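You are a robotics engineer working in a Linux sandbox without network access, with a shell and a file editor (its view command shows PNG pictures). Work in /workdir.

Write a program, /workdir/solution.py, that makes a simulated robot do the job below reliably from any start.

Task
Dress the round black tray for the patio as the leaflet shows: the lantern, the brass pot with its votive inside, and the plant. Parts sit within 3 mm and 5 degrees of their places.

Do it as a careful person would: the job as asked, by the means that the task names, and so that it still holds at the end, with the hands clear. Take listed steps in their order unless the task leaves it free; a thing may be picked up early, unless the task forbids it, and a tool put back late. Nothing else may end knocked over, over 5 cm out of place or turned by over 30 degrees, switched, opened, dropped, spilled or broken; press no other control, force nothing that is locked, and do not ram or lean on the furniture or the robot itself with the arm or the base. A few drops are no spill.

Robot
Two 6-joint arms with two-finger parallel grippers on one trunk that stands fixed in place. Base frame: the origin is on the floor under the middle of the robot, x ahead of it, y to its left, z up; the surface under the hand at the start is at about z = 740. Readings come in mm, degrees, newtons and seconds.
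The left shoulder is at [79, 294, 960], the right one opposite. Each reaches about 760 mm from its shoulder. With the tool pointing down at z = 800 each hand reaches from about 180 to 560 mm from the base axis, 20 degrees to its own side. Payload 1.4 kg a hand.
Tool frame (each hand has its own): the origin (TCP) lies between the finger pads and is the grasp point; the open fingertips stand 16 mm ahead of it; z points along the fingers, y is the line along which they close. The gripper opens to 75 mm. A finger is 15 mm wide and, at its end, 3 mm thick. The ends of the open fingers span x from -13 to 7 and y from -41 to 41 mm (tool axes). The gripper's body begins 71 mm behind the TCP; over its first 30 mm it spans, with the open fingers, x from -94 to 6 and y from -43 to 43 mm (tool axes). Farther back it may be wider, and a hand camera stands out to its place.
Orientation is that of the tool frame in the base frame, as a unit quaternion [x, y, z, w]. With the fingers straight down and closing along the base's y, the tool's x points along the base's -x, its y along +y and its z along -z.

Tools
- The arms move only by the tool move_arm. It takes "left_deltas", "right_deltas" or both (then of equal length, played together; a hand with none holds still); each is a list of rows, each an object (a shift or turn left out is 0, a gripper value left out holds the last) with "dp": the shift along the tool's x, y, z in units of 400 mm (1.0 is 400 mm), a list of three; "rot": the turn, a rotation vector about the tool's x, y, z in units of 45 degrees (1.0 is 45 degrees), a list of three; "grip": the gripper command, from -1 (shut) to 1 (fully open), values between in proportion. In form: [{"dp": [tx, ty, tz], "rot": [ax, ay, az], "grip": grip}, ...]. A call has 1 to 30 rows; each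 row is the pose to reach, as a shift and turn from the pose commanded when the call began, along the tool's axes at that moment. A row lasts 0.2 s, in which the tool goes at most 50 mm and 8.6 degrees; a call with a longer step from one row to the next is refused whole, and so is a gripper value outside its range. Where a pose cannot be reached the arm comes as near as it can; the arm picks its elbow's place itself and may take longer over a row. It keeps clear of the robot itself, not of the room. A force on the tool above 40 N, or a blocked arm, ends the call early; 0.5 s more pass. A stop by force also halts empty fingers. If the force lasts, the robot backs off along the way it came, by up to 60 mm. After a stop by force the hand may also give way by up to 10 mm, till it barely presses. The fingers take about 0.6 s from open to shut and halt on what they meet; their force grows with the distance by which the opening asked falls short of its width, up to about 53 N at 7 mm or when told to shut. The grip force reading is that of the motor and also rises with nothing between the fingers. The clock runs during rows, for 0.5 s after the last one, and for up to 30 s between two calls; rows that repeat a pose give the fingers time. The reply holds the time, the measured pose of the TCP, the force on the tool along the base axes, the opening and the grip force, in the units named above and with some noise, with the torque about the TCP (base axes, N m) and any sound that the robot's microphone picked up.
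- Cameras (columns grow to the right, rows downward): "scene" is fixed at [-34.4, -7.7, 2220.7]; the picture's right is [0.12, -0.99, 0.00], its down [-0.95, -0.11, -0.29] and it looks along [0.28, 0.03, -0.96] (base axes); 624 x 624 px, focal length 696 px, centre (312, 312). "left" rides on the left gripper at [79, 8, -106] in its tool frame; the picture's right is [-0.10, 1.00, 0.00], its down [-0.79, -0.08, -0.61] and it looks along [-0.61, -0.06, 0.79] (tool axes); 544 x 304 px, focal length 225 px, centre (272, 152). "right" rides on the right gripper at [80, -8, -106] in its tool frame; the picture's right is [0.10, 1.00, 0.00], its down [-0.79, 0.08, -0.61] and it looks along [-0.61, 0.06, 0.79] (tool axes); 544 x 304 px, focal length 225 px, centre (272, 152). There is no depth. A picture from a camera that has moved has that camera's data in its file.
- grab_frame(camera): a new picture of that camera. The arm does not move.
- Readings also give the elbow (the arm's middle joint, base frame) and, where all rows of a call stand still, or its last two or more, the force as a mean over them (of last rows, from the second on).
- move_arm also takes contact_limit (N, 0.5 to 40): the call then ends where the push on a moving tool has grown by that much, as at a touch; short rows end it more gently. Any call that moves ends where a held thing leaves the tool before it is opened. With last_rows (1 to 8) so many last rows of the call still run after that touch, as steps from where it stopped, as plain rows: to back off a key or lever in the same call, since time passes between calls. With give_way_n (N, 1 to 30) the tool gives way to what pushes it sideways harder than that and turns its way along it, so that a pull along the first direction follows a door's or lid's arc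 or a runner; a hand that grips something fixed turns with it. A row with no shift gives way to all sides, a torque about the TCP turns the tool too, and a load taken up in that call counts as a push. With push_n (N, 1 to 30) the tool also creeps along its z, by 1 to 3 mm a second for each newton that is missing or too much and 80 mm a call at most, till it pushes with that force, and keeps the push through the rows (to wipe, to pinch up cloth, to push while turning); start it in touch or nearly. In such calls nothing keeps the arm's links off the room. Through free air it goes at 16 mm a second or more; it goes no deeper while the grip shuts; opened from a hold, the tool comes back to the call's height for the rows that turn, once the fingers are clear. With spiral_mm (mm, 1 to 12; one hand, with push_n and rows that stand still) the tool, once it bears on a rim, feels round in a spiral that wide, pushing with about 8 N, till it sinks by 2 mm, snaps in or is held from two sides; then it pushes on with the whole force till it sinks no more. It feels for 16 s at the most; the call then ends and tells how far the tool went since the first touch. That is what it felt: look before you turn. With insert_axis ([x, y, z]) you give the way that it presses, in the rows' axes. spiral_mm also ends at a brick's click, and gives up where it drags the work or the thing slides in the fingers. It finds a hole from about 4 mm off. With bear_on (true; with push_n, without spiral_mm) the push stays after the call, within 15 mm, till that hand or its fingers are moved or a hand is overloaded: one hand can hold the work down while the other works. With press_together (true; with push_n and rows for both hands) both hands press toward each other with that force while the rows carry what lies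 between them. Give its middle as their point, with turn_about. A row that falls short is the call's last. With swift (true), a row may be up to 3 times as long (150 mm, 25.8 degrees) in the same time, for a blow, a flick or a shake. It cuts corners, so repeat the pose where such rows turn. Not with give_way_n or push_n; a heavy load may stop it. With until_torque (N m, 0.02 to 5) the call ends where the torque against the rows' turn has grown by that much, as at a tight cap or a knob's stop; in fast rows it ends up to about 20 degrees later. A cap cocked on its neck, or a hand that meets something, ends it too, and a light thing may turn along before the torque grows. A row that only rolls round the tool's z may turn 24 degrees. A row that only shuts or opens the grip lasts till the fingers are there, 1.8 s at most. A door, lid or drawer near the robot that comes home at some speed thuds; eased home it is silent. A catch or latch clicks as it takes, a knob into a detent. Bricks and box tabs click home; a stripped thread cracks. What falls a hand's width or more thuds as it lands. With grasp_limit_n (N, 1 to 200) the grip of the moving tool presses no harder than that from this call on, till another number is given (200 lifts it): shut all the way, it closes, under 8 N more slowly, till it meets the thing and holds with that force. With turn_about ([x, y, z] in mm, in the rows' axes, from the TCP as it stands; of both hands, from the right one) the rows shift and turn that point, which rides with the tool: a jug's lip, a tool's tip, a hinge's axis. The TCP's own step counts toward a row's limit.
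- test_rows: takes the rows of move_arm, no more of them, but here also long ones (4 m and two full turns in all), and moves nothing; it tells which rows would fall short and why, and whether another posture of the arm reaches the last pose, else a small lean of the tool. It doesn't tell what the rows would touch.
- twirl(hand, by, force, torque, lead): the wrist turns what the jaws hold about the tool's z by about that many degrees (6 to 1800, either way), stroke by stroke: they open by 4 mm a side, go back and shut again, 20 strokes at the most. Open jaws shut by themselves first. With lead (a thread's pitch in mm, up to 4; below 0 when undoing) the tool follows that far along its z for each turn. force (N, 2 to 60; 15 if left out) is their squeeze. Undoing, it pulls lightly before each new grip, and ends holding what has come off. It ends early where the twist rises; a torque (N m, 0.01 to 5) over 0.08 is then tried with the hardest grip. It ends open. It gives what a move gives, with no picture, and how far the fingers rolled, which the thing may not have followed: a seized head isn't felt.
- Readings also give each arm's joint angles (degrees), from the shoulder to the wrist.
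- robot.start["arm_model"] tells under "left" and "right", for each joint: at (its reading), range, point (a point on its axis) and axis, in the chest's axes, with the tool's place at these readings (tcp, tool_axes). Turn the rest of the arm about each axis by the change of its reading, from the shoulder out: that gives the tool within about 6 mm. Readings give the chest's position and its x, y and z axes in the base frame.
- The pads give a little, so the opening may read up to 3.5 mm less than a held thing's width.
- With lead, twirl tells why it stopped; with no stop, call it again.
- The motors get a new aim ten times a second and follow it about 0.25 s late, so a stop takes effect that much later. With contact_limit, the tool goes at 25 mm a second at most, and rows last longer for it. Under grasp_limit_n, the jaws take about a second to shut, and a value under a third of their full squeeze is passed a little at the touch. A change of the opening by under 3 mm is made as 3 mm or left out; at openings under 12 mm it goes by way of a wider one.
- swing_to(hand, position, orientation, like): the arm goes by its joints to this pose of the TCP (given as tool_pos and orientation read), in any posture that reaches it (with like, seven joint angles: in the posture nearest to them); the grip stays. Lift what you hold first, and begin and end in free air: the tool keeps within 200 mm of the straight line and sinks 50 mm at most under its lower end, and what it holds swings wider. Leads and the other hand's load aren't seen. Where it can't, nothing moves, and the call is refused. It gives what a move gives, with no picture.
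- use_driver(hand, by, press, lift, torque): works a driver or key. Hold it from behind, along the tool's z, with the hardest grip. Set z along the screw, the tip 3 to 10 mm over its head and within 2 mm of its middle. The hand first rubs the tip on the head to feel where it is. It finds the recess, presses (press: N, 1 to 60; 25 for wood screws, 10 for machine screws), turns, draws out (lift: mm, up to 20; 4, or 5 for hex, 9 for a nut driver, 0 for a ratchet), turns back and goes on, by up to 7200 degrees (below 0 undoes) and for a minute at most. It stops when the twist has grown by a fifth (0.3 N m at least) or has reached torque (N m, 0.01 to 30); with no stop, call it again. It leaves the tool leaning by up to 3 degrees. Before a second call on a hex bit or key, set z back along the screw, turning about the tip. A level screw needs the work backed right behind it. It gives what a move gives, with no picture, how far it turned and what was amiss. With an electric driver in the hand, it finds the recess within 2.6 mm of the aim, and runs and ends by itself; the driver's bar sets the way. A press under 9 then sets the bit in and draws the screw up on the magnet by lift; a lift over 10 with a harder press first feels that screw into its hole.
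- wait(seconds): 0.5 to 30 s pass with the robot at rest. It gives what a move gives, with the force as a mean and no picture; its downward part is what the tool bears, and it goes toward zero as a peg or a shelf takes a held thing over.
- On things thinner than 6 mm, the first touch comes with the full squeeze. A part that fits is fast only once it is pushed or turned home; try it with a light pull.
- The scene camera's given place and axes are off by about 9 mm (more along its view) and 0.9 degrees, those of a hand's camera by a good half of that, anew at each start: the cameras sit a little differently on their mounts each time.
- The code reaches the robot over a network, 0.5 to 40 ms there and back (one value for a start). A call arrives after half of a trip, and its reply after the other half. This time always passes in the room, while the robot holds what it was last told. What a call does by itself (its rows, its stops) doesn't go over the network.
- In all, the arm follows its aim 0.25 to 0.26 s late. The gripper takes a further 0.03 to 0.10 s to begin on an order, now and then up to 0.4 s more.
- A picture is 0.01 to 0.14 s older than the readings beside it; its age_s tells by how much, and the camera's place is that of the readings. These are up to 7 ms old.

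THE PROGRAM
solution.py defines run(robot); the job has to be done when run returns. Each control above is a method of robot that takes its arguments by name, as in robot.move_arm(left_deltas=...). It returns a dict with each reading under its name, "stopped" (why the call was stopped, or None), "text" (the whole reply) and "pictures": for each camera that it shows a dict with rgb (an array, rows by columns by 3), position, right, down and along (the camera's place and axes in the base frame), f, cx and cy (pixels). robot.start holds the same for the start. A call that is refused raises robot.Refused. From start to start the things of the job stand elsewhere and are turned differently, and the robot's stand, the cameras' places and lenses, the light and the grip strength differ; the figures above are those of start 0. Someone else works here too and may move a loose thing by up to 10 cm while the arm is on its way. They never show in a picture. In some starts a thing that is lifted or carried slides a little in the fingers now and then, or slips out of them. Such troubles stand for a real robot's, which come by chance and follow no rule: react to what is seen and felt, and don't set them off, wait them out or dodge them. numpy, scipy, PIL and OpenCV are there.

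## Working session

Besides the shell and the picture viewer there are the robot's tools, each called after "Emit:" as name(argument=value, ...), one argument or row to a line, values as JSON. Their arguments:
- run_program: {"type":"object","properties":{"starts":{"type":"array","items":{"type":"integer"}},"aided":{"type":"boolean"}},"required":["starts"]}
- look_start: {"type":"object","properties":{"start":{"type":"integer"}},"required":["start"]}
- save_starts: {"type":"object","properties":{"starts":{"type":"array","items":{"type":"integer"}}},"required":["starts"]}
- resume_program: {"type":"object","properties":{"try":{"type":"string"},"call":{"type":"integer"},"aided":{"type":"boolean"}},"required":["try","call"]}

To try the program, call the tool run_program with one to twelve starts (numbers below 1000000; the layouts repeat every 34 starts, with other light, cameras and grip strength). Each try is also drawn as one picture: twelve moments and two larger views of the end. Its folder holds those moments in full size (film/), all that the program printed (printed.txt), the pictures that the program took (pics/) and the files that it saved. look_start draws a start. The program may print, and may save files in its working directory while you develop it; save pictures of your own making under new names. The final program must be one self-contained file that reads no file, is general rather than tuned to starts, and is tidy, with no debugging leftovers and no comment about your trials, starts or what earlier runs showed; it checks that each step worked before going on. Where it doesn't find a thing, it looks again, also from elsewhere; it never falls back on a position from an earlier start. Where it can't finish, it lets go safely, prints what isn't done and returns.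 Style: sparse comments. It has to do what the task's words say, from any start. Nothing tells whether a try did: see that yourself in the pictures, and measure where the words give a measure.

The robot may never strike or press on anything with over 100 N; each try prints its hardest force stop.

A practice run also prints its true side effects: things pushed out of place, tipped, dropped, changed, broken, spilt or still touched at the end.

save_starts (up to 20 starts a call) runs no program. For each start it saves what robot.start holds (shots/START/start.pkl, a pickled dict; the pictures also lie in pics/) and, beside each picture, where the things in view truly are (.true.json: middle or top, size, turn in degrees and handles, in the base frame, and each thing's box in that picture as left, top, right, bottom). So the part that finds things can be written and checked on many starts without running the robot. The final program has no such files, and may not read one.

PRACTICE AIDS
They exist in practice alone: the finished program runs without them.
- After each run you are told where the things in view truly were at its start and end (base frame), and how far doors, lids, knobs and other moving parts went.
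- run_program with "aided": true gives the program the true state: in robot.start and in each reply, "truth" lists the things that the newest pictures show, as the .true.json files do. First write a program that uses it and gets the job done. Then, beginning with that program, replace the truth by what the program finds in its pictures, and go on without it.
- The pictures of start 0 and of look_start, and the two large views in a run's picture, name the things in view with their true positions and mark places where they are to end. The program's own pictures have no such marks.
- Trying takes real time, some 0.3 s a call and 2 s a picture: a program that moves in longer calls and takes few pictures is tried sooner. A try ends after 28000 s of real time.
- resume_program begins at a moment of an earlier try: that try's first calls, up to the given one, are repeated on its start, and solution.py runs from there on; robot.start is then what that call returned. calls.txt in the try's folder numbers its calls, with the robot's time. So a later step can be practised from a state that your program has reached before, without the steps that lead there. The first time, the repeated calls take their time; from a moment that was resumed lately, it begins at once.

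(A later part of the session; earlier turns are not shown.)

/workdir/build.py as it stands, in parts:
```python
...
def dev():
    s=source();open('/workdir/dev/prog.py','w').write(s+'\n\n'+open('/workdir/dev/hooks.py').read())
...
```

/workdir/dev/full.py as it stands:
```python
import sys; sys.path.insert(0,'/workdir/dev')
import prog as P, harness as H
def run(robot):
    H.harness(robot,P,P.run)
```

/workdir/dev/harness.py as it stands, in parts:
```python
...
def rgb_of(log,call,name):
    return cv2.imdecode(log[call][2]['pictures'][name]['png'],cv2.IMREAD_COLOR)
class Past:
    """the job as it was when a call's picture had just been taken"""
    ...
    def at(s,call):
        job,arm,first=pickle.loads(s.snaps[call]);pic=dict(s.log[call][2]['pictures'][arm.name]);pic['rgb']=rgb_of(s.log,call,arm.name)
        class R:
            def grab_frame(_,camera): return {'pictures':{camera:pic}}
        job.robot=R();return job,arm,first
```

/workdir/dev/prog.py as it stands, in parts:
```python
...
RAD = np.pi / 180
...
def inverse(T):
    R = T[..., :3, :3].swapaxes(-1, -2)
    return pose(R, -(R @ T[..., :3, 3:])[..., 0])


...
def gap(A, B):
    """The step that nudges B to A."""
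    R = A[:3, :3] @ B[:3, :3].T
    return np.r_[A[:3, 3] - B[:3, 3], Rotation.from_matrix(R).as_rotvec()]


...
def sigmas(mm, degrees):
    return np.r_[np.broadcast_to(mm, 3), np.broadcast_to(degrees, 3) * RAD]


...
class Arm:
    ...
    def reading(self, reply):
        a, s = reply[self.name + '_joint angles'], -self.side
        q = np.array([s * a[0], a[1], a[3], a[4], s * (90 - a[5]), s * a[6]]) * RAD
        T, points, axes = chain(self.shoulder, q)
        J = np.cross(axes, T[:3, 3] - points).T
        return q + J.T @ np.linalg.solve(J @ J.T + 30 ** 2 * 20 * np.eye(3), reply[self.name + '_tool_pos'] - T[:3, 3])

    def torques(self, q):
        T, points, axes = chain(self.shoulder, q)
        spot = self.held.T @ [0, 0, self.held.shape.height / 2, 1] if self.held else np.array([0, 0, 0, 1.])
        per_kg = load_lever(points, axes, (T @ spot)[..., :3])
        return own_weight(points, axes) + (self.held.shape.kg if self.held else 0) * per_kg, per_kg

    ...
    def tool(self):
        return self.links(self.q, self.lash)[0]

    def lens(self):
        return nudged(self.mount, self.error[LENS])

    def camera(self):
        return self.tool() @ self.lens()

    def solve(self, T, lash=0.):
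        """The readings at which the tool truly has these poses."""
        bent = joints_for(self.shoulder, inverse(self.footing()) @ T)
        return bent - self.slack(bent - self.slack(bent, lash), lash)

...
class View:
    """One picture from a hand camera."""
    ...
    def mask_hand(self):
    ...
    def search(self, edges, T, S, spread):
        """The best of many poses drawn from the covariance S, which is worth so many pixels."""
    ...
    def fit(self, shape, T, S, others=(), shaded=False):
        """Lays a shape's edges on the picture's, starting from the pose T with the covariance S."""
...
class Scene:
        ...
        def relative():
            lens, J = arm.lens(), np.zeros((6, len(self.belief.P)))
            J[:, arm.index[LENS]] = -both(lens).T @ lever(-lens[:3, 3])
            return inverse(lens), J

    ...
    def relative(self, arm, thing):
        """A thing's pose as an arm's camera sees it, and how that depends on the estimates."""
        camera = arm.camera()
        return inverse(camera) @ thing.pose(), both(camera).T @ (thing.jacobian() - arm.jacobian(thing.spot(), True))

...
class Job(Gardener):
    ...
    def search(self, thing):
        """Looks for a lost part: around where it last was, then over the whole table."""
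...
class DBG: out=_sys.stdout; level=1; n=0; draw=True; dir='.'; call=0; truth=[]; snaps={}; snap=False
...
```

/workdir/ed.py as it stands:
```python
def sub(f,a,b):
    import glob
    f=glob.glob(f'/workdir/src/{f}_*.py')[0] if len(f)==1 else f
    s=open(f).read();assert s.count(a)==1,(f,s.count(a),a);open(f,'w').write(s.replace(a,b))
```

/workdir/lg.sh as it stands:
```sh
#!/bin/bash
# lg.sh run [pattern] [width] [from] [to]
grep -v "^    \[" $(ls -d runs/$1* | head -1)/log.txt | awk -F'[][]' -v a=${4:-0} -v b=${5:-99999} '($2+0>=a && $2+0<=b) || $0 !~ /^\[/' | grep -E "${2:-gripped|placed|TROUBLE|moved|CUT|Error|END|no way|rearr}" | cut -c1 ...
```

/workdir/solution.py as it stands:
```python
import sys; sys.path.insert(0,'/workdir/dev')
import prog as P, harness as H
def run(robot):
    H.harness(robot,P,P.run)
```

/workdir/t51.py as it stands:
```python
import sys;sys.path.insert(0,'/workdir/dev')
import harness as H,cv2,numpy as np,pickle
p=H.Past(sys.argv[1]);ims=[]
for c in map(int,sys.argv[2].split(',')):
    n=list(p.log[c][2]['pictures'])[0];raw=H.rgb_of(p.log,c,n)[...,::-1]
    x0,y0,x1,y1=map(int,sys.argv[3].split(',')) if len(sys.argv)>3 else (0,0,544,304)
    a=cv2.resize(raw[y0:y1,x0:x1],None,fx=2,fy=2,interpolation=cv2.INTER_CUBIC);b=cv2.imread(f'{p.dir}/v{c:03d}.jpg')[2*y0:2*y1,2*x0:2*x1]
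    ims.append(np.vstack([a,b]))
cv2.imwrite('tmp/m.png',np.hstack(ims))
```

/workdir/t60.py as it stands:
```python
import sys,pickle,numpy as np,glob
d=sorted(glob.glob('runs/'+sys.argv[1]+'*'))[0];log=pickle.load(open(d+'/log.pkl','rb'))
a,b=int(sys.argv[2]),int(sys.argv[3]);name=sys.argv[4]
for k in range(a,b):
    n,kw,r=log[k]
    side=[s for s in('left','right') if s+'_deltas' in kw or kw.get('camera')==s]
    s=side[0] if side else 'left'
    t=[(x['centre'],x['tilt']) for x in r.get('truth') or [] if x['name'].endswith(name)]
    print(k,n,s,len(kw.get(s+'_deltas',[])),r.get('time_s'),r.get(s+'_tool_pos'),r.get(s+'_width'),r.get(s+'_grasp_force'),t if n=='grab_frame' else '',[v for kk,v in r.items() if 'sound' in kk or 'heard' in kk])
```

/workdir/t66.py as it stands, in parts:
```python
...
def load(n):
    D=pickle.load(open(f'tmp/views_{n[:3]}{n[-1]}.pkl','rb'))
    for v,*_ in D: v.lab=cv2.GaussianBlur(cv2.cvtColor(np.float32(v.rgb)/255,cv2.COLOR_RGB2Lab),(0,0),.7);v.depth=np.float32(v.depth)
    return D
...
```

```bash
cd /workdir; cat > e1.py <<'E'
from ed import sub
sub('b','[((52.1, 47, 40, 30), (9.5, 14.5, 19.5, 24), GOLD, IN, ALL), ((8.3, 8.3, 7.6, 6), (33, 41.5, 43.2, 44), ANY, EITHER, ALL)]','[((52.1, 47, 40, 30), (9.5, 14.6, 19.6, 23), GOLD, IN, ALL), ((8.6, 8.6, 7.9, 6.3), (31.4, 42.7, 44.4, 45.2), ANY, EITHER, ALL)]')
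sub('b','(40, 19.5), (30, 24), (5, 28), (8.3, 33), (8.3, 44), (0, 44.5)]','(40, 19), (30, 23), (5, 28), (8.3, 32), (8.3, 44), (0, 44.5)]')
sub('b','(55.3, 15.5), (55.3, 7), (28.2, 7), (28.2, 27.5), (24, 27.5), (24, 7), (0, 7)]','(56.2, 15.5), (56.2, 7), (28.2, 7), (28.2, 27.5), (25.3, 27.5), (25.3, 7), (0, 7)]')
sub('b','(55.15, 14.7, PALE, OUT, FAR), (28.2, 27.3, PALE, IN, ALL), (24, 27, PALE, OUT, ALL)]','(56.2, 15.1, PALE, OUT, FAR), (28.1, 27.3, PALE, IN, ALL), (25.4, 27.3, PALE, OUT, ALL)]')
sub('b','(40.1, 20.7, PALE, IN, NEAR), (41.2, 16.8, PALE, OUT, NEAR),','(40.9, 20.9, PALE, IN, NEAR), (41.2, 16.4, PALE, OUT, NEAR),')
sub('b','(11.4, 41, PALE, OUT, FAR), (10.9, 26.3, PALE, OUT, NEAR)]','(11.8, 41.2, PALE, OUT, FAR), (10.9, 25.9, PALE, OUT, NEAR)]')
sub('b','(54.1, 149.2, PALE, IN, ALL)','(54.1, 148.8, PALE, IN, ALL)')
sub('b','(48.6, 61.3, BRASS, OUT, ALL), (41.4, 5, BRASS, IN, FAR),','(49, 61.1, BRASS, OUT, ALL), (41.2, 5, BRASS, IN, FAR),')
sub('b','(22.1, 12, BRASS, OUT, FAR), (20.4, 5.6, BRASS, IN, FAR)]','(22.3, 12.2, BRASS, OUT, FAR), (20, 5, BRASS, IN, FAR)]')
E
python e1.py; grep -l "left the tool" runs/*/log.txt runs/*/printed.txt 2>/dev/null; for s in 105 106 108 110 116 121 125 135; do echo == $s $(./lg.sh 023_start$s "moved" 60 | grep -v sprig | cut -d' ' -f1,3,4 | tr '\n' ' '); done; ./lg.sh 023_start135 "." 180 300 350 | grep -v "look " | head -50
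```

```text
runs/023_start106/log.txt
== 105 [255] leaflet 0.32 [347] pot lid [363] pot lid [418] pot lid
== 106
== 108
== 110 [293] pot lid
== 116 [443] leaflet 0.35
== 121 [295] pot lid
== 125 [242] pot lid [249] pot lid
== 135 [238] pot lid [262] pot lid [362] planter 0.07 [379] candle 0.36 [385] lantern base [404] block 0.28 [420] candle 0.56 [445] lantern base [461] planter 0.08
[300]      | lantern lid true [275 497 785] t1 y-91 err [ 2.5 -2.9 -1.1] t0.5
[300] lifted lantern lid 23.0 [-1.27  0.    0.06 -0.02 -0.94  0.12]
[303]      | sleeve true [514 135 827] t0 y30 err [ 1.  -2.7 -1.1] t0.3 | lantern lid true [514 137 954] t1 y-160 err [ 1.5 -2.9 -1.5] t0.2
[305]      | sleeve true [514 135 827] t0 y30 err [ 1.  -2.7 -1.1] t0.3 | lantern lid true [512 134 937] t1 y-161 err [ 1.7 -2.6 -1.4] t0.3
[305] over lantern lid [-1.72 -1.16 20.51] 0.3
[307]      | sleeve true [514 135 827] t0 y30 err [ 1.  -2.7 -1.1] t0.3 | lantern lid true [512 135 927] t1 y-161 err [ 1.5 -3.3 -0.8] t0.5
[307] over lantern lid [-2.   -0.86 11.14] 0.46
[309]      | sleeve true [514 135 827] t0 y30 err [ 1.  -2.7 -1.1] t0.3 | lantern lid true [514 135 930] t0 y-161 err [ 1.3 -3.5 -1.1] t0.3
[309] over lantern lid [ 0.07 -1.03 13.84] 0.32
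[311]      | sleeve true [514 135 827] t0 y30 err [ 1.1 -3.  -1.1] t0.3 | lantern lid true [515 135 917] t0 y-160 err [ 1.5 -2.7 -2.1] t0.6
[311] over lantern lid [ 1.3   0.09 -0.16] 0.6
[314]      | sleeve true [514 135 827] t0 y30 err [ 1.3 -3.  -1.2] t0.3 | lantern lid true [515 135 916] t0 y-160 err [ 1.2 -2.7 -1.3] t0.2
[316]      | sleeve true [514 135 827] t0 y30 err [ 1.2 -2.7 -1.1] t0.3 | lantern lid true [515 135 916] t0 y-160 err [ 0.9 -2.6 -1.1] t0.2
[316] over lantern lid [ 0.49 -0.11 -0.19] 0.21
[316] placed lantern lid [('lantern base', np.float64(1.7)), ('candle', np.float64(2.4)), ('sleeve', np.float64(2.8)), ('lantern lid', np.float64(3.3))]
[316] UNSTACK lantern lid 3.34
[318]      | lantern lid true [515 135 916] t0 y-160 err [ 0.9 -2.6 -1.1] t0.2
[318] choose lantern lid left 0.13 pitch 16.0
[320]      | lantern lid true [515 135 916] t0 y-160 err [ 1.  -2.6 -0.9] t0.2
[322]      | lantern lid true [515 135 916] t0 y-160 err [ 1.  -2.6 -0.8] t0.2
[324]      | lantern lid true [515 135 916] t0 y-160 err [ 1.1 -2.5 -0.7] t0.2
[324] at grasp [-0.06 -0.42 -0.37 -0.16 -0.41  0.04]
[326] gripped lantern lid 23.0
[327]      | lantern lid true [514 135 916] t0 y-160 err [ 1.9 -2.8 -1.2] t0.5
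[329]      | lantern lid true [513 135 939] t1 y-160 err [ 2.4 -2.8 -1.5] t0.2
[329] lifted lantern lid 23.0 [ 0.13 -0.02  0.04  0.12  0.09 -0.  ]
[331]      | lantern lid true [500 436 787] t1 y-121 err [ 2.5 -3.5 -1.5] t0.2
[335]      | lantern lid true [499 436 761] t0 y-121 err [ 2.3 -3.3 -0.3] t0.1
[337]      | sleeve true [514 135 827] t0 y30 err [ 0.8 -3.  -1.1] t0.2
[337] choose sleeve left 0.01 pitch 16.0
[339]      | sleeve true [514 135 827] t0 y30 err [ 0.8 -3.  -1.1] t0.2
[341]      | sleeve true [514 135 827] t0 y30 err [ 0.8 -3.1 -1.1] t0.2
[343]      | sleeve true [514 135 827] t0 y30 err [ 0.8 -3.1 -1.1] t0.2
[343] at grasp [-0.58  0.28  0.2   0.1   0.13  0.37]
[345] gripped sleeve 6.5
[346]      | sleeve true [516 135 827] t0 y32 err [ 0.4 -3.7 -0.9] t0.2
[348]      | sleeve true [516 135 851] t0 y32 err [ 1.1 -3.4 -0.3] t0.1
[348] lifted sleeve 6.5 [-1.68 -1.45  0.14 -0.25  0.19 -2.48]
[348] TROUBLE no free way for the left arm
[348] TROUBLE in recovery no free way for the left arm
[348] TROUBLE in recovery no free way for the left arm
```

```bash
cd /workdir; ./lg.sh 023_start105 "." 210 362 378 | cut -c1-210; ./lg.sh 023_start135 "." 200 113 119
```

```text
[363] moved pot lid 0.49 0.61 [ 0.22  2.83  1.23  1.12  2.55 -0.43]
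[363] look 159 right potd:134/61 tray:35/91 plar:69/99 lane:27/100 slee:38/63 land:47/94
[363]      | pot true [354 139 777] t1 y-94 err [12.8 -1.9 -1.3] t0.1 | pot lid true [355 141 823] t1 y-32 err [13.4 -1.1  1.5] t0.9
[363] over pot lid [1.28 2.55 2.51] 0.9
[366] look 160 right pott:117/88 potd:134/70 tray:21/95 plar:67/99 lane:17/100 slee:120/82 land:59/97
[366]      | pot true [354 139 776] t0 y-94 err [12.7 -1.6 -0.2] t0.1 | pot lid true [355 139 860] t0 y-32 err [12.7 -1.   1.6] t0.5
[366] over pot lid [ 0.94  0.46 39.66] 0.54
[368] look 161 left pott:126/84 potd:103/81 tray:43/49 lane:47/98 slee:41/73 plar:53/100 vote:21/81
[368]      | pot true [354 139 776] t0 y-94 err [12.7 -1.3 -0.2] t0.0 | pot lid true [355 139 861] t0 y-32 err [12.7  0.9 -0.1] t3.1
[368] over pot lid [ 1.26  1.01 39.  ] 3.06
[371] look 162 right pott:135/90 potd:135/58 tray:17/100 plar:68/100 lane:18/100 slee:39/72 land:59/97
[371]      | pot true [354 139 776] t0 y-94 err [12.8 -1.4 -0.2] t0.1 | pot lid true [355 139 847] t3 y-32 err [12.8 -0.3 -0.3] t0.8
[371] over pot lid [ 0.93  1.47 24.75] 0.8
[373] look 163 right pott:92/87 potd:135/61 tray:23/87 plar:77/97 lane:18/100 slee:39/67 land:56/98
[373]      | pot true [354 139 776] t0 y-94 err [12.8 -1.4 -0.2] t0.1 | pot lid true [355 138 837] t2 y-32 err [13.8  0.1 -0.8] t0.6
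[373] over pot lid [ 1.95  0.84 14.25] 0.6
[375] look 164 right pott:99/90 potd:135/62 tray:23/100 plar:75/100 lane:18/100 slee:39/64 land:56/96
[375]      | pot true [354 139 776] t0 y-94 err [12.8 -1.5 -0.2] t0.1 | pot lid true [356 138 837] t2 y-32 err [13.5 -0.  -0.7] t0.5
[375] over pot lid [ 2.65  0.64 14.26] 0.46
[377] look 165 right pott:72/22 potd:134/61 tray:27/67 plar:85/95 lane:21/100 slee:40/75 land:50/92
[377]      | pot true [354 139 776] t0 y-94 err [12.8 -1.4 -0.2] t0.1 | pot lid true [352 135 835] t1 y-32 err [13.1 -0.1  1. ] t0.7
[377] TROUBLE the pot is not where it was
[113] look 50 left tray:128/81 pott:352/98 leat:44/82 plar:95/96 vote:76/93 blok:25/84 cane:18/94
[113]      | tray true [443  87 750] t0 y-91 err [ 0.2 -2.7 -0.5] t0.0 | pot true [365 123 776] t0 y-43 err [ 1.2 -2.9 -0.6] t0.2
[115] look 51 left tray:114/94 pott:268/100 plar:247/100 lane:160/95 land:31/100 blok:34/94 sprg:17/100
[115]      | tray true [443  87 750] t0 y-91 err [ 0.2 -2.7 -0.4] t0.0 | pot true [365 123 776] t0 y-43 err [ 0.8 -2.7 -0.3] t0.1
[115] over pot [-0.3   0.07  0.13] 0.14
[115] placed pot [('pot', np.float64(0.3))]
[117] look 52 left lane:294/82 tray:16/44 vote:68/99
[117]      | lantern base true [293 338 754] t0 y-83 err [ 1.7 -2.8 -0.3] t0.0
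[117] choose lantern base left 2.31 pitch 8.0
[117] choose lantern base left 2.31 pitch 8.0
[119] look 53 left lane:380/1 tray:63/83 land:133/84 slee:24/92 vote:14/93
[119]      | lantern base true [264 270 754] t0 y-82 err [30.7 65.2 -0.3] t0.0
[119] TROUBLE the lantern base is not where it was
```

```bash
cd /workdir; ./lg.sh 023_start125 "." 200 540 556 | cut -c1-200;  ./lg.sh 023_start125 "." 200 466 471; ./lg.sh 023_start116 "at grasp|rearr|gripped|lifted|TROU" 200 436 530; python t51.py 023_start125 546,548,550 120,0,420,220
```

```text
[542] look 234 right sprg:34/91
[542]      | sprig true [ 782 -288  763] t90 y43 err [12.1  6.3 -1.4] t90.3
[544] look 235 right sprg:34/82
[544]      | sprig true [ 782 -288  763] t90 y43 err [12.3  6.2 -1.5] t90.2
[544] rearrange 19.37 37 True
[546] look 236 right sprg:26/92
[546]      | sprig true [ 782 -288  763] t90 y43 err [12.5  6.3 -1.5] t90.2
[546] leafy [0.8  0.92 0.   0.27]
[548] look 237 right 
[548]      | sprig true [ 781 -289  762] t90 y43 err [13.5  7.3 -0.5] t90.2
[548] leafy [0.9  0.8  0.   0.12]
[550] look 238 right 
[550]      | sprig true [ 791 -281  763] t90 y43 err [ 3.5 -0.7 -1.5] t90.2
[550] leafy [0.77 0.   0.05 0.  ]
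[550] at grasp [-5.08 -1.61 -6.07 -0.36  1.57  0.08]
[550] TROUBLE the fingers are not around the sprig
[552] choose sprig None inf pitch None
[554] moved sprig 0.0 0.91 [-13.44  -0.29   9.24  -0.16  -0.02  -0.32]
[554] look 239 right sprg:33/91
[554]      | sprig true [ 791 -281  763] t90 y43 err [16.3  7.2 -1.5] t90.2
[556] look 240 right sprg:31/100
[556]      | sprig true [ 791 -281  763] t90 y43 err [14.3  6.5 -1.4] t90.2
[556] rearrange 20.01 None False
[556] choose sprig None inf pitch None
[466] look 202 right sprg:26/96 blok:118/97 tray:15/100 sprg:26/96
[466]      | sprig true [ 591 -344  762] t90 y169 err [12.3  5.1  0. ] t89.4
[466] leafy [0.93 0.88 0.   0.  ]
[468] look 203 right sprg:27/100 blok:100/100
[468]      | sprig true [ 591 -344  762] t90 y169 err [12.4  5.1 -0.1] t89.4
[468] leafy [0.93 0.87 0.   0.  ]
[468] rearrange 4.07 7 False
[470] moved sprig 0.0 0.75 [-16.35   3.56   3.2   -0.02  -0.37   0.35]
[470] look 204 right sprg:36/75 blok:154/1 tray:30/23 sprg:28/0
[470]      | sprig true [ 591 -344  762] t90 y169 err [29.3  8.  -0.1] t89.4
[470] TROUBLE the right arm cannot reach that far
[471] TROUBLE in recovery the right arm cannot reach that far
[471] choose sprig None inf pitch None
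[471] choose sprig None inf pitch None
[439] rearrange 17.4 37 True
[445] at grasp [-5.69  0.29 -7.34  0.19  1.23  0.11]
[445] TROUBLE the fingers are not around the sprig
[451] rearrange 17.51 37 True
[457] at grasp [-0.66  0.62  0.12 -0.06  0.01  0.27]
[460] gripped sprig 35.3
[463] lifted sprig 35.3 [-30.81 -45.3   26.29  18.21  -0.03  22.24]
[483] at grasp [-0.74 -0.15 -0.33 -0.05  0.06 -0.08]
[486] gripped sprig 35.4
[489] lifted sprig 35.4 [ 1.18 -0.19  0.17 -0.07  0.03  0.08]
[518] rearrange 17.7 37 True
[525] at grasp [-0.    0.55  0.57  0.22 -0.42  0.17]
[528] gripped sprig 40.1
```

View /workdir/tmp/m.png

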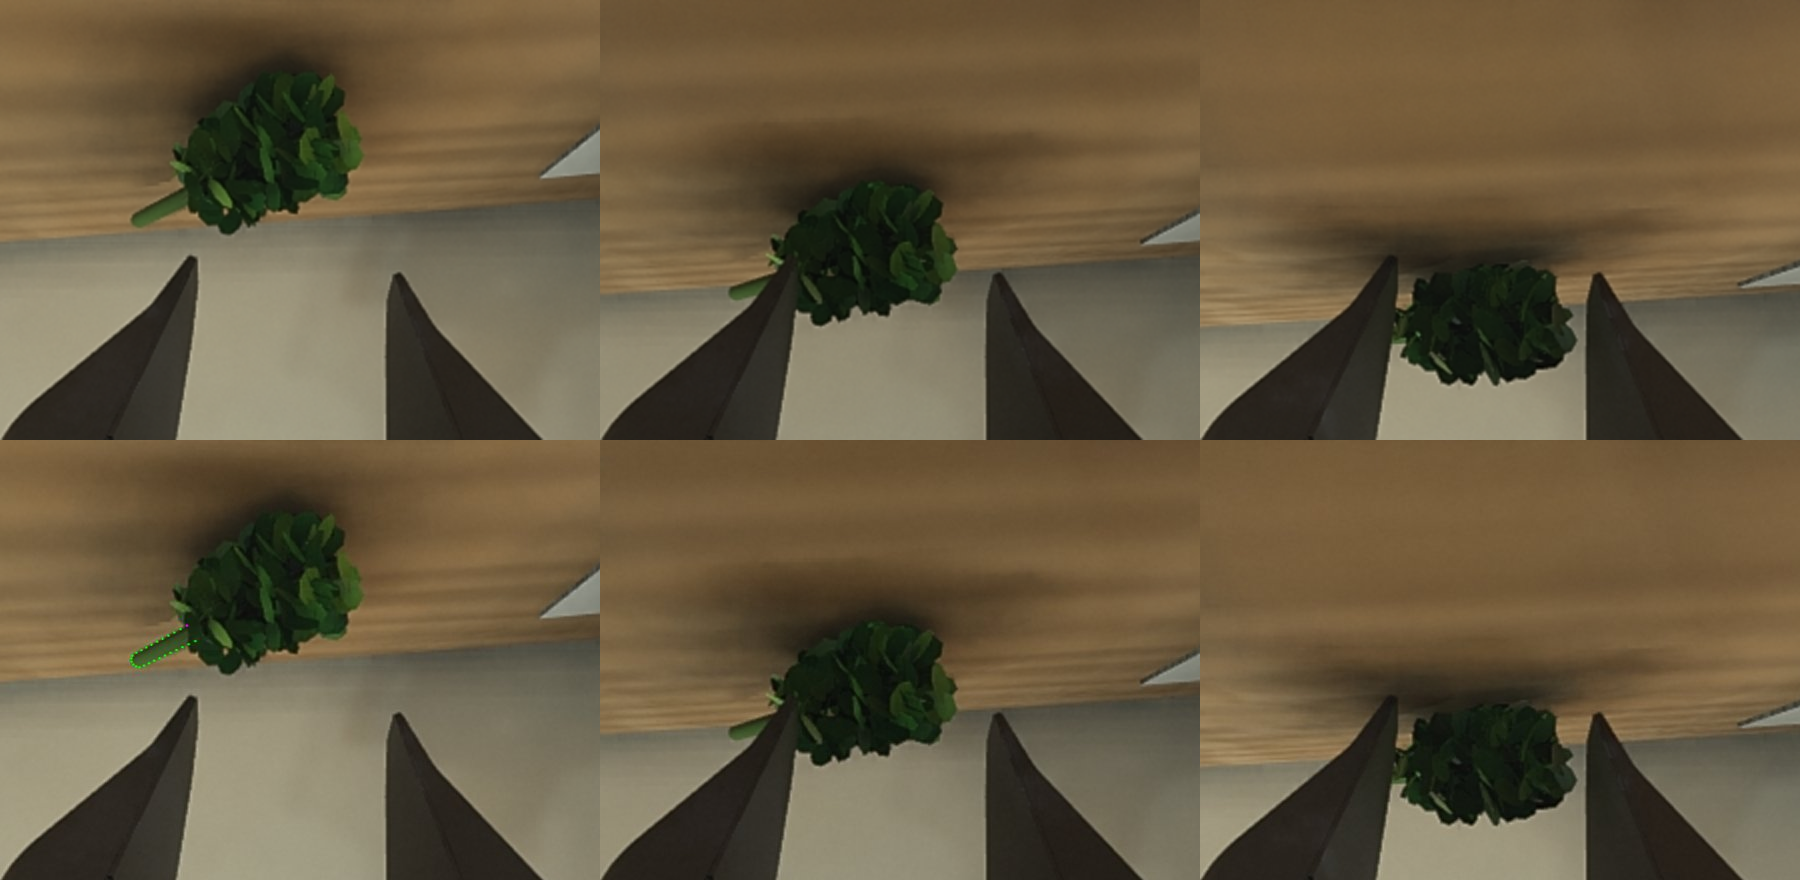

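```bash
cd /workdir; grep -E "^ *\[(468|469|470|471)\]" runs/023_start125/log.txt | grep -E "play|go " | cut -c1-220; python t60.py 023_start125 468 473 xx; python t51.py 023_start125 470; python - <<'E'
import pickle
log=pickle.load(open('/workdir/runs/023_start125/log.pkl','rb'))
for k in (469,471): print(log[k][2]['right_joint angles'],log[k][2]['right_contact_force'],log[k][2]['right_orientation'])
print({k:v for k,v in log[470][2]['pictures']['right'].items() if k not in('png','rgb')})
E
```

```text
    [468] go right 1 [ 596.04 -376.27  810.56] [ -3.01  72.36  28.42  76.67  -2.2  -85.83]
    [469] play r 15 q [ -2.99  72.25  27.62  76.06  -2.2  -85.69] err [ 0.03 -0.11 -0.8  -0.61 -0.    0.14] way [-1  1 -1  1  1 -1]
    [471] go right 1 [ 609.59 -316.55  855.25] [  3.99  59.75  43.26  65.4   -3.81 -78.73]
468 grab_frame right 0 None None None None [] []
469 move_arm right 15 836.6 [593.3, -378.1, 819.5] 29.4 0.0  []
470 grab_frame right 0 None None None None [] []
471 move_arm right 6 838.5 [587.4, -378.5, 806.4] 29.4 0.0  []
472 move_arm right 8 841.6 [601.6, -316.1, 862.4] 75.0 0.1  []
[-3.0, 72.3, 0.0, 27.6, 76.0, 92.2, -85.7] [-13.1, 1.6, 0.4] [-0.659, 0.751, -0.039, 0.012]
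[-3.0, 74.3, 0.0, 26.6, 77.3, 92.4, -85.7] [13.2, -0.9, -1.5] [-0.66, 0.751, -0.027, -0.003]
{'position': array([ 584.4, -453.7,  928.5]), 'right': array([-0.9972,  0.0288, -0.0698]), 'down': array([-0.0168,  0.816 ,  0.5778]), 'along': array([ 0.0736,  0.5773, -0.8132]), 'f': 224.7, 'cx': 272.0, 'cy': 152.0, 'age_s': 0.063}
```

View /workdir/tmp/m.png

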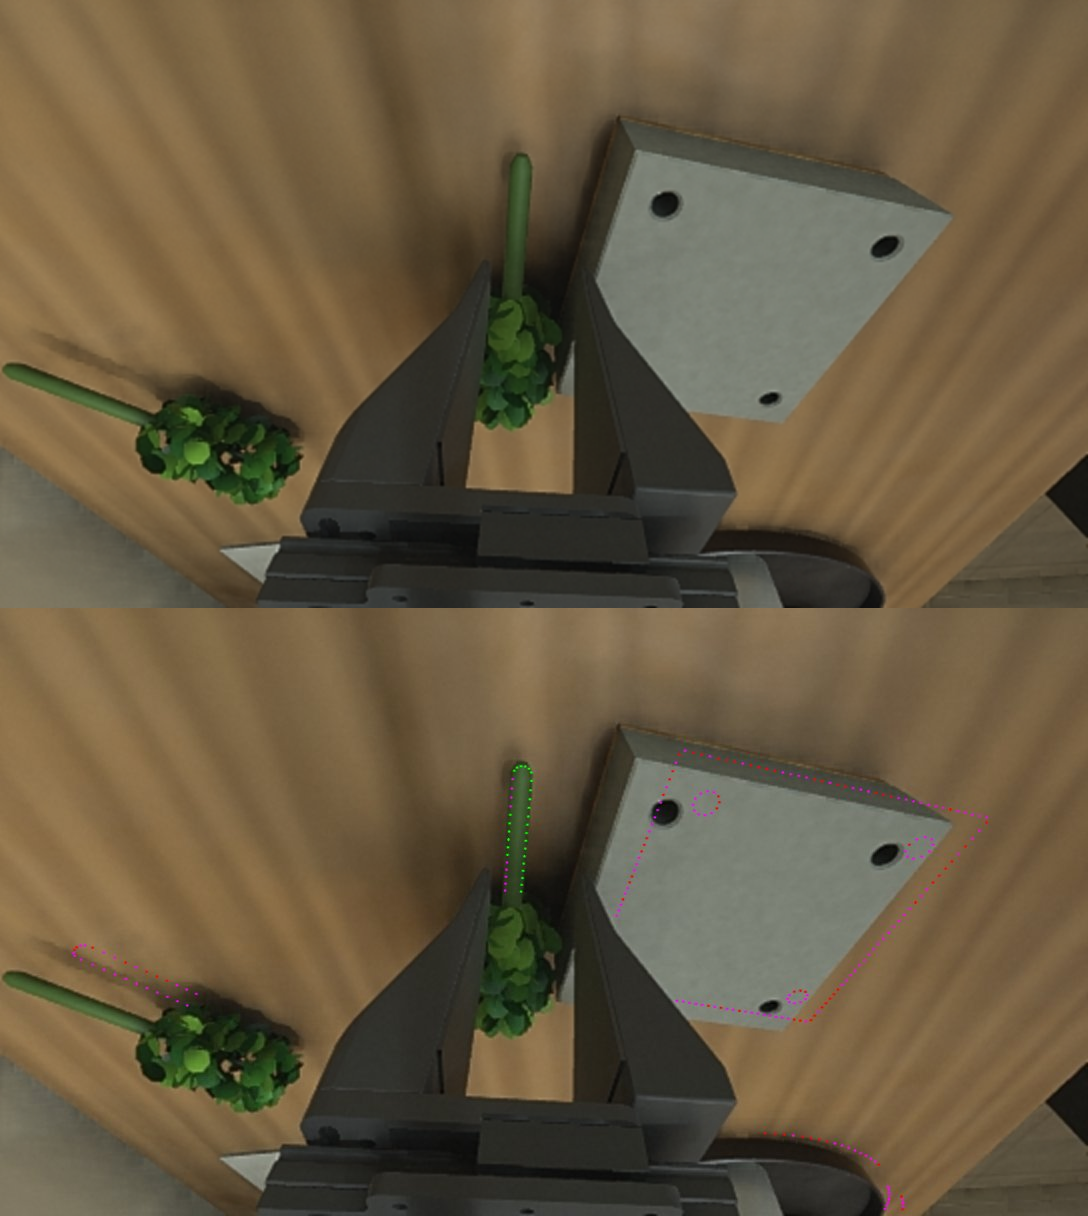

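```bash
cd /workdir; cat > t68.py <<'E'
import sys;sys.path.insert(0,'/workdir/dev')
import build;build.dev()
from prog import *
import harness as H
DBG.draw=False;DBG.level=0
p=H.Past('023_start125')
for c in (466,468,470,474):
  if c not in p.snaps: continue
  job,arm,first=p.at(c);print(c,'q',arm.q/RAD,'reading',arm.reading(p.log[c-1][2])/RAD)
  v=View(H.rgb_of(p.log,c,'right'),arm);v.mask_hand();t=job.parts['block'];T,J=job.relative(arm,t)
  f=v.fit(t.shape,T,np.diag(sigmas(12,4)**2))
  if f:
    cam=t.T@inverse(f.T);print(f.match,'cam gap',gap(cam,arm.camera())/sigmas(1,1),'tool gap',gap(cam@inverse(arm.lens()),arm.tool())/sigmas(1,1))
    print('q needed',(arm.solve(cam@inverse(arm.lens()),arm.lash)-arm.q)/RAD)
  print('torques',arm.torques(arm.q)[0]);print(arm.error.reshape(6,6)[:4]/RAD)
E
python t68.py; python - <<'E'
import pickle
log=pickle.load(open('/workdir/runs/023_start125/log.pkl','rb'))
print(log[469][2]['text'][-900:])
E
```

```text
466 q [  7.95  52.2   60.6   52.65 -14.54 -64.61] reading [  8.06  52.11  60.71  52.61 -14.51 -64.4 ]
0.9915254237288136 cam gap [ 1.46  1.72  1.   -0.33  0.46  0.1 ] tool gap [ 0.45  1.17  0.23 -0.33  0.46  0.1 ]
q needed [ 0.21  0.73 -1.37  1.16 -0.28  0.05]
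torques [ 0.   11.06  4.93  0.29  0.13  0.  ]
[[-0.67 -0.22  0.24  2.48  2.87  3.41]
 [ 0.   -0.   -0.   -0.   -0.   -0.  ]
 [-0.23 -0.14 -0.07 -0.13 -0.2  -0.13]
 [ 0.    0.06  0.01  0.62  0.59  0.  ]]
468 q [  8.86  52.56  61.07  47.62 -19.84 -43.98] reading [  8.96  52.52  61.04  47.73 -19.81 -43.8 ]
1.0 cam gap [ 0.86  0.31  0.95 -0.14  0.04  0.12] tool gap [ 0.71  0.25  0.8  -0.14  0.04  0.12]
q needed [ 0.05  0.19 -0.51  0.35 -0.11 -0.1 ]
torques [ 0.   11.16  5.    0.37  0.17  0.  ]
[[-0.67 -0.22  0.25  2.48  2.87  3.41]
 [ 0.02 -0.03 -0.01  0.05  0.01  0.02]
 [-0.23 -0.14 -0.06 -0.13 -0.2  -0.13]
 [ 0.    0.06  0.01  0.62  0.59  0.  ]]
470 q [ -3.12  72.98  26.25  76.7   -2.25 -85.85] reading [ -2.99  72.25  27.62  76.06  -2.2  -85.69]
0.971830985915493 cam gap [-10.56   1.85  -9.77   0.     2.13  -0.  ] tool gap [-14.57   1.85 -10.22   0.     2.13  -0.  ]
q needed [ 0.15 -4.13 10.62 -4.32 -0.13  0.14]
torques [ 0.   12.19  4.77  0.08  0.02  0.  ]
[[-0.67 -0.22  0.25  2.48  2.87  3.41]
 [ 0.   -0.01 -0.01  0.   -0.    0.  ]
 [-0.23 -0.14 -0.06 -0.13 -0.2  -0.13]
 [ 0.    0.06  0.01  0.62  0.59  0.  ]]
time_s: 836.6
left_tool_pos: [133.4, 528.4, 1039.2]
left_orientation: [-0.586, 0.806, 0.053, 0.07]
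left_contact_force: [-0.6, -5.4, -5.0]
left_ft_torque: [0.1, -0.13, 0.03]
left_width: 75.0
left_grasp_force: 0.1
left_joint angles: [-72.1, -5.2, 0.0, 95.1, 80.0, 90.2, -0.1]
left_elbow: [58.9, 296.0, 1222.9]
right_tool_pos: [593.3, -378.1, 819.5]
right_orientation: [-0.659, 0.751, -0.039, 0.012]
right_contact_force: [-13.1, 1.6, 0.4]
right_ft_torque: [-0.1, -0.13, -0.09]
right_width: 29.4
right_grasp_force: 0.0
right_joint angles: [-3.0, 72.3, 0.0, 27.6, 76.0, 92.2, -85.7]
right_elbow: [331.0, -313.9, 1039.9]
right joints allow a turn about the tool's z of: [0.0, -30.0]
chest position: [0.1, 0.1, 959.9]
chest axes: [[1.0, 0.0, 0.0], [0.0, 1.0, 0.0], [0.0, 0.0, 1.0]]
```

```bash
cd /workdir; cat > t69.py <<'E'
import re,glob,sys
for f in sorted(sum((glob.glob(f'runs/{a}*/log.txt') for a in sys.argv[1:]),[])):
    last=''
    for l in open(f):
        if ' play ' in l: last=l.strip()
        m=re.match(r'\[(\d+)\] look \d+ (\w+) (.*)',l)
        if m:
            x=[(int(a),int(b)) for a,b in re.findall(r':(\d+)/(\d+)',m[3])]
            tot=sum(a for a,b in x)
            if tot>60 and sum(a*b for a,b in x)/tot<45: print(f[5:17],l.strip()[:120],'\n     ',last[:130])
E
python t69.py 022 023 019; grep -E "^ *\[(47[3-9]|48[0-3])\]" runs/023_start125/log.txt | grep -E "play|look|true" | cut -c1-170
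```

```text
023_start110 [426] look 186 right sprg:38/0 tray:14/93 leat:16/100 
      [425] play r 38 q [ 24.12  48.62  69.52  50.61 -20.39 -65.7 ] err [ 0.35 -0.02 -0.49  0.55  0.05  0.9 ] way [ 1  1  1 -1 -1  1]
023_start125 [401] look 175 right sprg:38/79 blok:53/11 
      [400] play r 10 q [ -2.5   47.08  89.59  43.9  -43.     1.3 ] err [-0.    0.4  -0.65  0.52 -0.07  0.24] way [ 1  1 -1  1 -1  1]
023_start125 [470] look 204 right sprg:36/75 blok:154/1 tray:30/23 sprg:28/0 
      [469] play r 15 q [ -2.99  72.25  27.62  76.06  -2.2  -85.69] err [ 0.03 -0.11 -0.8  -0.61 -0.    0.14] way [-1  1 -1  1  1 -1]
023_start125 [486] look 211 right sprg:18/89 blok:152/5 
      [485] play r 12 q [-12.37  73.17  25.78  75.7   -2.69  85.1 ] err [-0.11  2.24 -4.29  2.28  0.12 -0.09] way [ 0  1 -1  1  0  0]
023_start125 [515] look 222 right sprg:49/31 slee:29/38 
      [514] play r 49 q [ 54.86  17.95 113.27 -10.32 -51.88  23.91] err [-0.1   0.   -0.09  0.33  0.11 -0.01] way [ 1  1  1 -1 -1 -1]
023_start135 [119] look 53 left lane:380/1 tray:63/83 land:133/84 slee:24/92 vote:14/93 
      [118] play l 30 q [ 10.81   6.16 139.2   25.73   2.11 -15.7 ] err [ 0.11 -0.06 -0.02  0.17 -0.37  0.28] way [ 1 -1  1 -1  1 -1]
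023_start135 [375] look 165 left tray:125/54 leat:33/64 potd:45/78 lane:210/17 pott:23/83 land:28/100 cane:37/24 
      [374] play l 6 q [ -2.72  36.78  67.86  70.78 -21.41 -73.71] err [-0.2  -0.11  0.81 -0.25  0.1   0.14] way [-1  1  1  1 -1  1]
[473] look 205 right sprg:26/92 blok:131/100 tray:30/93 sprg:28/100
[473]      | sprig true [ 591 -344  762] t90 y169 err [13.8 11.5 -0. ] t89.4
    [474] play r 14 q [ -6.26  55.17  50.31  56.52  11.21 -38.49] err [-0.08 -0.21  0.52 -0.11  0.24 -0.23] way [-1 -1  1 -1  1  1]
[475] look 206 right sprg:38/95 blok:82/100 leat:57/93 tray:50/96 plar:31/94 lane:14/100 slee:18/50
[475]      | sprig true [ 591 -344  762] t90 y169 err [12.3  4.8  0.1] t89.6
    [476] play r 22 q [-12.47  69.8   33.81  73.72  -2.29  84.2 ] err [-0.03  0.28 -0.11 -0.14  0.17 -0.3 ] way [-1  1 -1  1 -1  1]
[477] look 207 right sprg:46/98 blok:164/85
[477]      | sprig true [ 591 -344  762] t90 y169 err [12.8  5.1 -0.5] t89.7
    [478] play r 8 q [-12.53  70.    37.39  69.38  -2.91  85.1 ] err [-0.02  0.18 -0.52  0.51 -0.11  0.08] way [-1 -1  1 -1 -1  1]
[479] look 208 right sprg:50/96 blok:157/89
[479]      | sprig true [ 591 -344  762] t90 y169 err [13.5  5.1 -0.6] t89.6
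    [480] play r 9 q [-12.53  71.02  40.11  65.5   -2.61  85.1 ] err [-0.02 -0.27  0.33 -0.    0.08 -0.1 ] way [-1  1  1 -1  1  0]
[481] look 209 right sprg:56/98 blok:128/78
[481]      | sprig true [ 591 -344  762] t90 y169 err [13.1  5.6 -0.6] t89.7
```

```bash
cd /workdir; cat > t69.py <<'E'
import re,glob,sys
for f in sorted(sum((glob.glob(f'runs/{a}*/log.txt') for a in sys.argv[1:]),[])):
    last={}
    for l in open(f):
        m=re.search(r'play (\w) \d+ q \[(.*?)\] err \[(.*?)\]',l)
        if m: last[m[1]]=[float(x) for x in m[2].split()],m[3]
        m=re.match(r'\[(\d+)\] look \d+ (\w+) (.*)',l)
        if m and m[2][0] in last and last[m[2][0]][0][2]<35: print(f[14:17],m[1],[round(x) for x in last[m[2][0]][0]],' '.join(last[m[2][0]][1].split()[1:4]),'|',m[3][:60])
E
python t69.py 022 023 | head -50; python t60.py 023_start125 482 490 xx;  python - <<'E'
import pickle
log=pickle.load(open('/workdir/runs/023_start125/log.pkl','rb'))
for k in (483,484,485,487): 
    if 'right_joint angles' in log[k][2]: print(k,log[k][2]['right_joint angles'],log[k][2]['right_contact_force'],log[k][2]['right_ft_torque'])
E
```

```text
115 315 [-20, 72, 28, 82, 13, 69] 1.2 -2.04 0.7 | sprg:30/100 blok:88/95 sprg:36/69
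115 317 [-21, 73, 35, 76, 13, 69] 1.64 -0.02 -0.2 | sprg:36/100 blok:80/79 sprg:38/97
115 367 [14, 74, 34, 57, -25, -76] 0.08 -0.15 0.13 | sprg:36/100 blok:49/98
105 253 [11, 70, 34, 47, 6, -4] -0.24 0.46 -0.29 | vote:135/90 leat:39/18
116 192 [6, 57, 31, 69, -11, 23] 0.31 -0.48 0.1 | slee:259/89 leat:102/71 tray:40/75 lane:25/100
116 368 [2, 69, 33, 54, -13, -92] -0.08 0.09 0.21 | sprg:35/97 sprg:21/71
125 238 [53, 61, 32, 70, -3, -1] -0.17 0.06 -0.38 | pott:103/96 potd:136/76 tray:32/94 plar:159/99 lane:22/100 s
125 470 [-3, 72, 28, 76, -2, -86] -0.11 -0.8 -0.61 | sprg:36/75 blok:154/1 tray:30/23 sprg:28/0
125 477 [-12, 70, 34, 74, -2, 84] 0.28 -0.11 -0.14 | sprg:46/98 blok:164/85
125 486 [-12, 73, 26, 76, -3, 85] 2.24 -4.29 2.28 | sprg:18/89 blok:152/5
125 546 [4, 78, 26, 25, -3, 8] 0.6 -1. 0.56 | sprg:26/92
125 548 [5, 80, 30, 21, -4, 8] 0.83 0.85 -0.61 | 
125 550 [5, 82, 30, 18, -4, 8] -0.14 0.45 1.37 | 
125 568 [11, 74, 34, 29, -11, -97] 0.3 -0.51 -1.43 | sprg:29/100
125 572 [11, 73, 35, 30, -12, -97] -0.85 -0.01 -0.24 | sprg:29/100
125 576 [11, 73, 34, 31, -11, -97] -0.73 -0.65 0.47 | sprg:29/100
125 578 [11, 75, 34, 31, -11, -97] 0.85 0.13 -0.26 | sprg:27/96
125 580 [11, 74, 33, 31, -12, -97] 0.44 -0.43 0.16 | sprg:28/100
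125 582 [11, 74, 34, 31, -12, -97] -0.37 1.37 -0.68 | sprg:28/96
125 584 [11, 74, 30, 31, -11, -97] -0.87 -2.27 -0.26 | sprg:31/100
135 250 [54, 60, 35, 69, 1, 2] -0.13 0.72 -0.44 | pott:90/94 potd:134/73 tray:37/89 leat:16/44 plar:168/96 lan
135 661 [13, 69, 32, 61, 12, -32] 0.11 -0.37 0.15 | sprg:26/88 tray:44/82 leat:28/100 plar:61/72 lane:23/100
482 move_arm right 6 857.3 [590.8, -379.3, 780.1] 4.8 37.1  []
483 move_arm right 3 858.4 [594.7, -380.8, 784.9] 5.1 19.8  []
484 grab_frame right 0 None None None None [] []
485 move_arm right 12 861.5 [598.0, -381.1, 816.1] 5.1 19.6  []
486 grab_frame right 0 None None None None [] []
487 move_arm right 30 868.4 [464.9, -293.7, 844.7] 5.1 19.4  []
488 move_arm right 29 874.7 [335.9, -189.8, 814.3] 5.1 19.3  []
489 grab_frame right 0 None None None None [] []
483 [-12.4, 70.7, 0.0, 37.7, 66.2, 92.7, 85.1] [4.0, -0.8, 1.7] [-0.01, -0.04, 0.07]
485 [-12.4, 73.2, 0.0, 25.8, 75.7, 92.7, 85.1] [-12.9, 2.9, -0.3] [-0.01, -0.14, 0.02]
487 [1.3, 41.8, 0.0, 78.1, 57.6, 91.9, 3.9] [11.0, -0.4, -1.1] [0.03, 0.09, -0.07]
```

```bash
cd /workdir; cat > t68.py <<'E'
import sys;sys.path.insert(0,'/workdir/dev')
from prog import *
import harness as H
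DBG.draw=False;DBG.level=0
p=H.Past('023_start125')
for c in (468,470,473,477,479,481,484,486):
  job,arm,first=p.at(c);pic=p.log[c][2]['pictures']['right']
  v=View(H.rgb_of(p.log,c,'right'),arm);v.mask_hand();t=job.parts['block'];T,J=job.relative(arm,t)
  f=v.fit(t.shape,T,np.diag(sigmas(12,4)**2))
  cam=t.T@inverse(f.T);print(c,round(f.match,2),'est-read',arm.camera()[:3,3]-pic['position'],'true-est',gap(cam,arm.camera())/sigmas(1,1),pic['age_s'],p.log[c-1][2]['right_ft_torque'],p.log[c-1][2]['right_contact_force'])
print(p.log[0][2]['arm_model']['right'])
E
python t68.py 2>&1 | cut -c1-1200
```

```text
468 1.0 est-read [ 5.4  -3.85 -6.41] true-est [ 0.86  0.31  0.95 -0.14  0.04  0.12] 0.091 [0.09, 0.19, 0.14] [-10.1, -2.8, 1.5]
470 0.97 est-read [ 4.58 -5.94 -6.02] true-est [-10.56   1.85  -9.77   0.     2.13  -0.  ] 0.063 [-0.1, -0.13, -0.09] [-13.1, 1.6, 0.4]
473 1.0 est-read [ 4.5  -8.85 -8.5 ] true-est [-3.38 -0.14  1.85  0.03 -0.96 -0.13] 0.085 [0.09, 0.15, 0.07] [15.9, 0.7, 0.5]
477 0.98 est-read [27.22  1.59  7.54] true-est [-4.81  1.1   0.05 -0.06 -0.19  0.11] 0.063 [0.1, -0.17, 0.06] [-14.3, 3.8, -0.4]
479 0.97 est-read [25.83  1.84  6.94] true-est [-3.7   0.88 -1.65  0.03 -0.14  0.03] 0.074 [0.14, 0.14, 0.08] [17.4, -2.9, -1.7]
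481 0.96 est-read [25.12  1.82  5.22] true-est [-2.08 -0.01  2.43 -0.25 -0.72 -0.04] 0.078 [-0.05, 0.15, 0.02] [1.2, 0.9, 3.1]
484 0.96 est-read [25.01 -0.13  6.37] true-est [-2.84  0.72  1.25 -0.03 -0.66  0.07] 0.079 [-0.01, -0.04, 0.07] [4.0, -0.8, 1.7]
486 0.96 est-read [25.69 -0.56  6.5 ] true-est [-11.2    2.76  -8.14   0.28   1.06   0.01] 0.071 [-0.01, -0.14, 0.02] [-12.9, 2.9, -0.3]
{'at': [-33.19, 6.28, 0.0, 91.22, 83.53, 91.13, -32.34], 'range': [[-148.0, 173.0], [-88.0, 118.0], [0.0, 0.0], [2.0, 175.0], [-88.0, 88.0], [2.0, 178.0], [-118.0, 118.0]], 'point': [[60.0, -300.0, -40.9], [76.8, -310.9, 0.0], [76.8, -310.9, 0.0], [100.9, -326.7, 262.4], [310.8, -464.0, 289.9], [342.7, -484.9, 215.2], [308.7, -463.5, 180.7]], 'axis': [[0.0, 0.0, 1.0], [0.5474, 0.8369, 0.0], [0.0, 0.0, 0.0], [0.5474, 0.8369, 0.0], [0.5474, 0.8369, 0.0], [-0.8367, 0.5473, 0.018], [-0.0258, -0.0066, -0.9996]], 'slides': [False, False, False, False, False, False, False], 'tcp': [261.4, -463.7, 50.8], 'tool_axes': [[-0.9996, 0.0146, 0.0257], [0.0145, 0.9999, -0.007], [-0.0258, -0.0066, -0.9996]]}
```

```bash
cd /workdir; python t63.py candle 023_start121,023_start135; cp tmp/m.png tmp/m1.png; python t51.py 023_start106 271,273,275 0,0,544,304; python - <<'E'
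import cv2,numpy as np
a=cv2.imread('/workdir/tmp/m1.png');b=cv2.imread('/workdir/tmp/m.png')
a=np.hstack([a[r*380:(r+1)*380,c*400+100:c*400+300] for r in(0,1) for c in range(3)])
b=cv2.resize(b[:608],(1200,224),interpolation=cv2.INTER_AREA)
cv2.imwrite('/workdir/tmp/m.png',np.vstack([a,b]))
E
```

```text
(no output)
```

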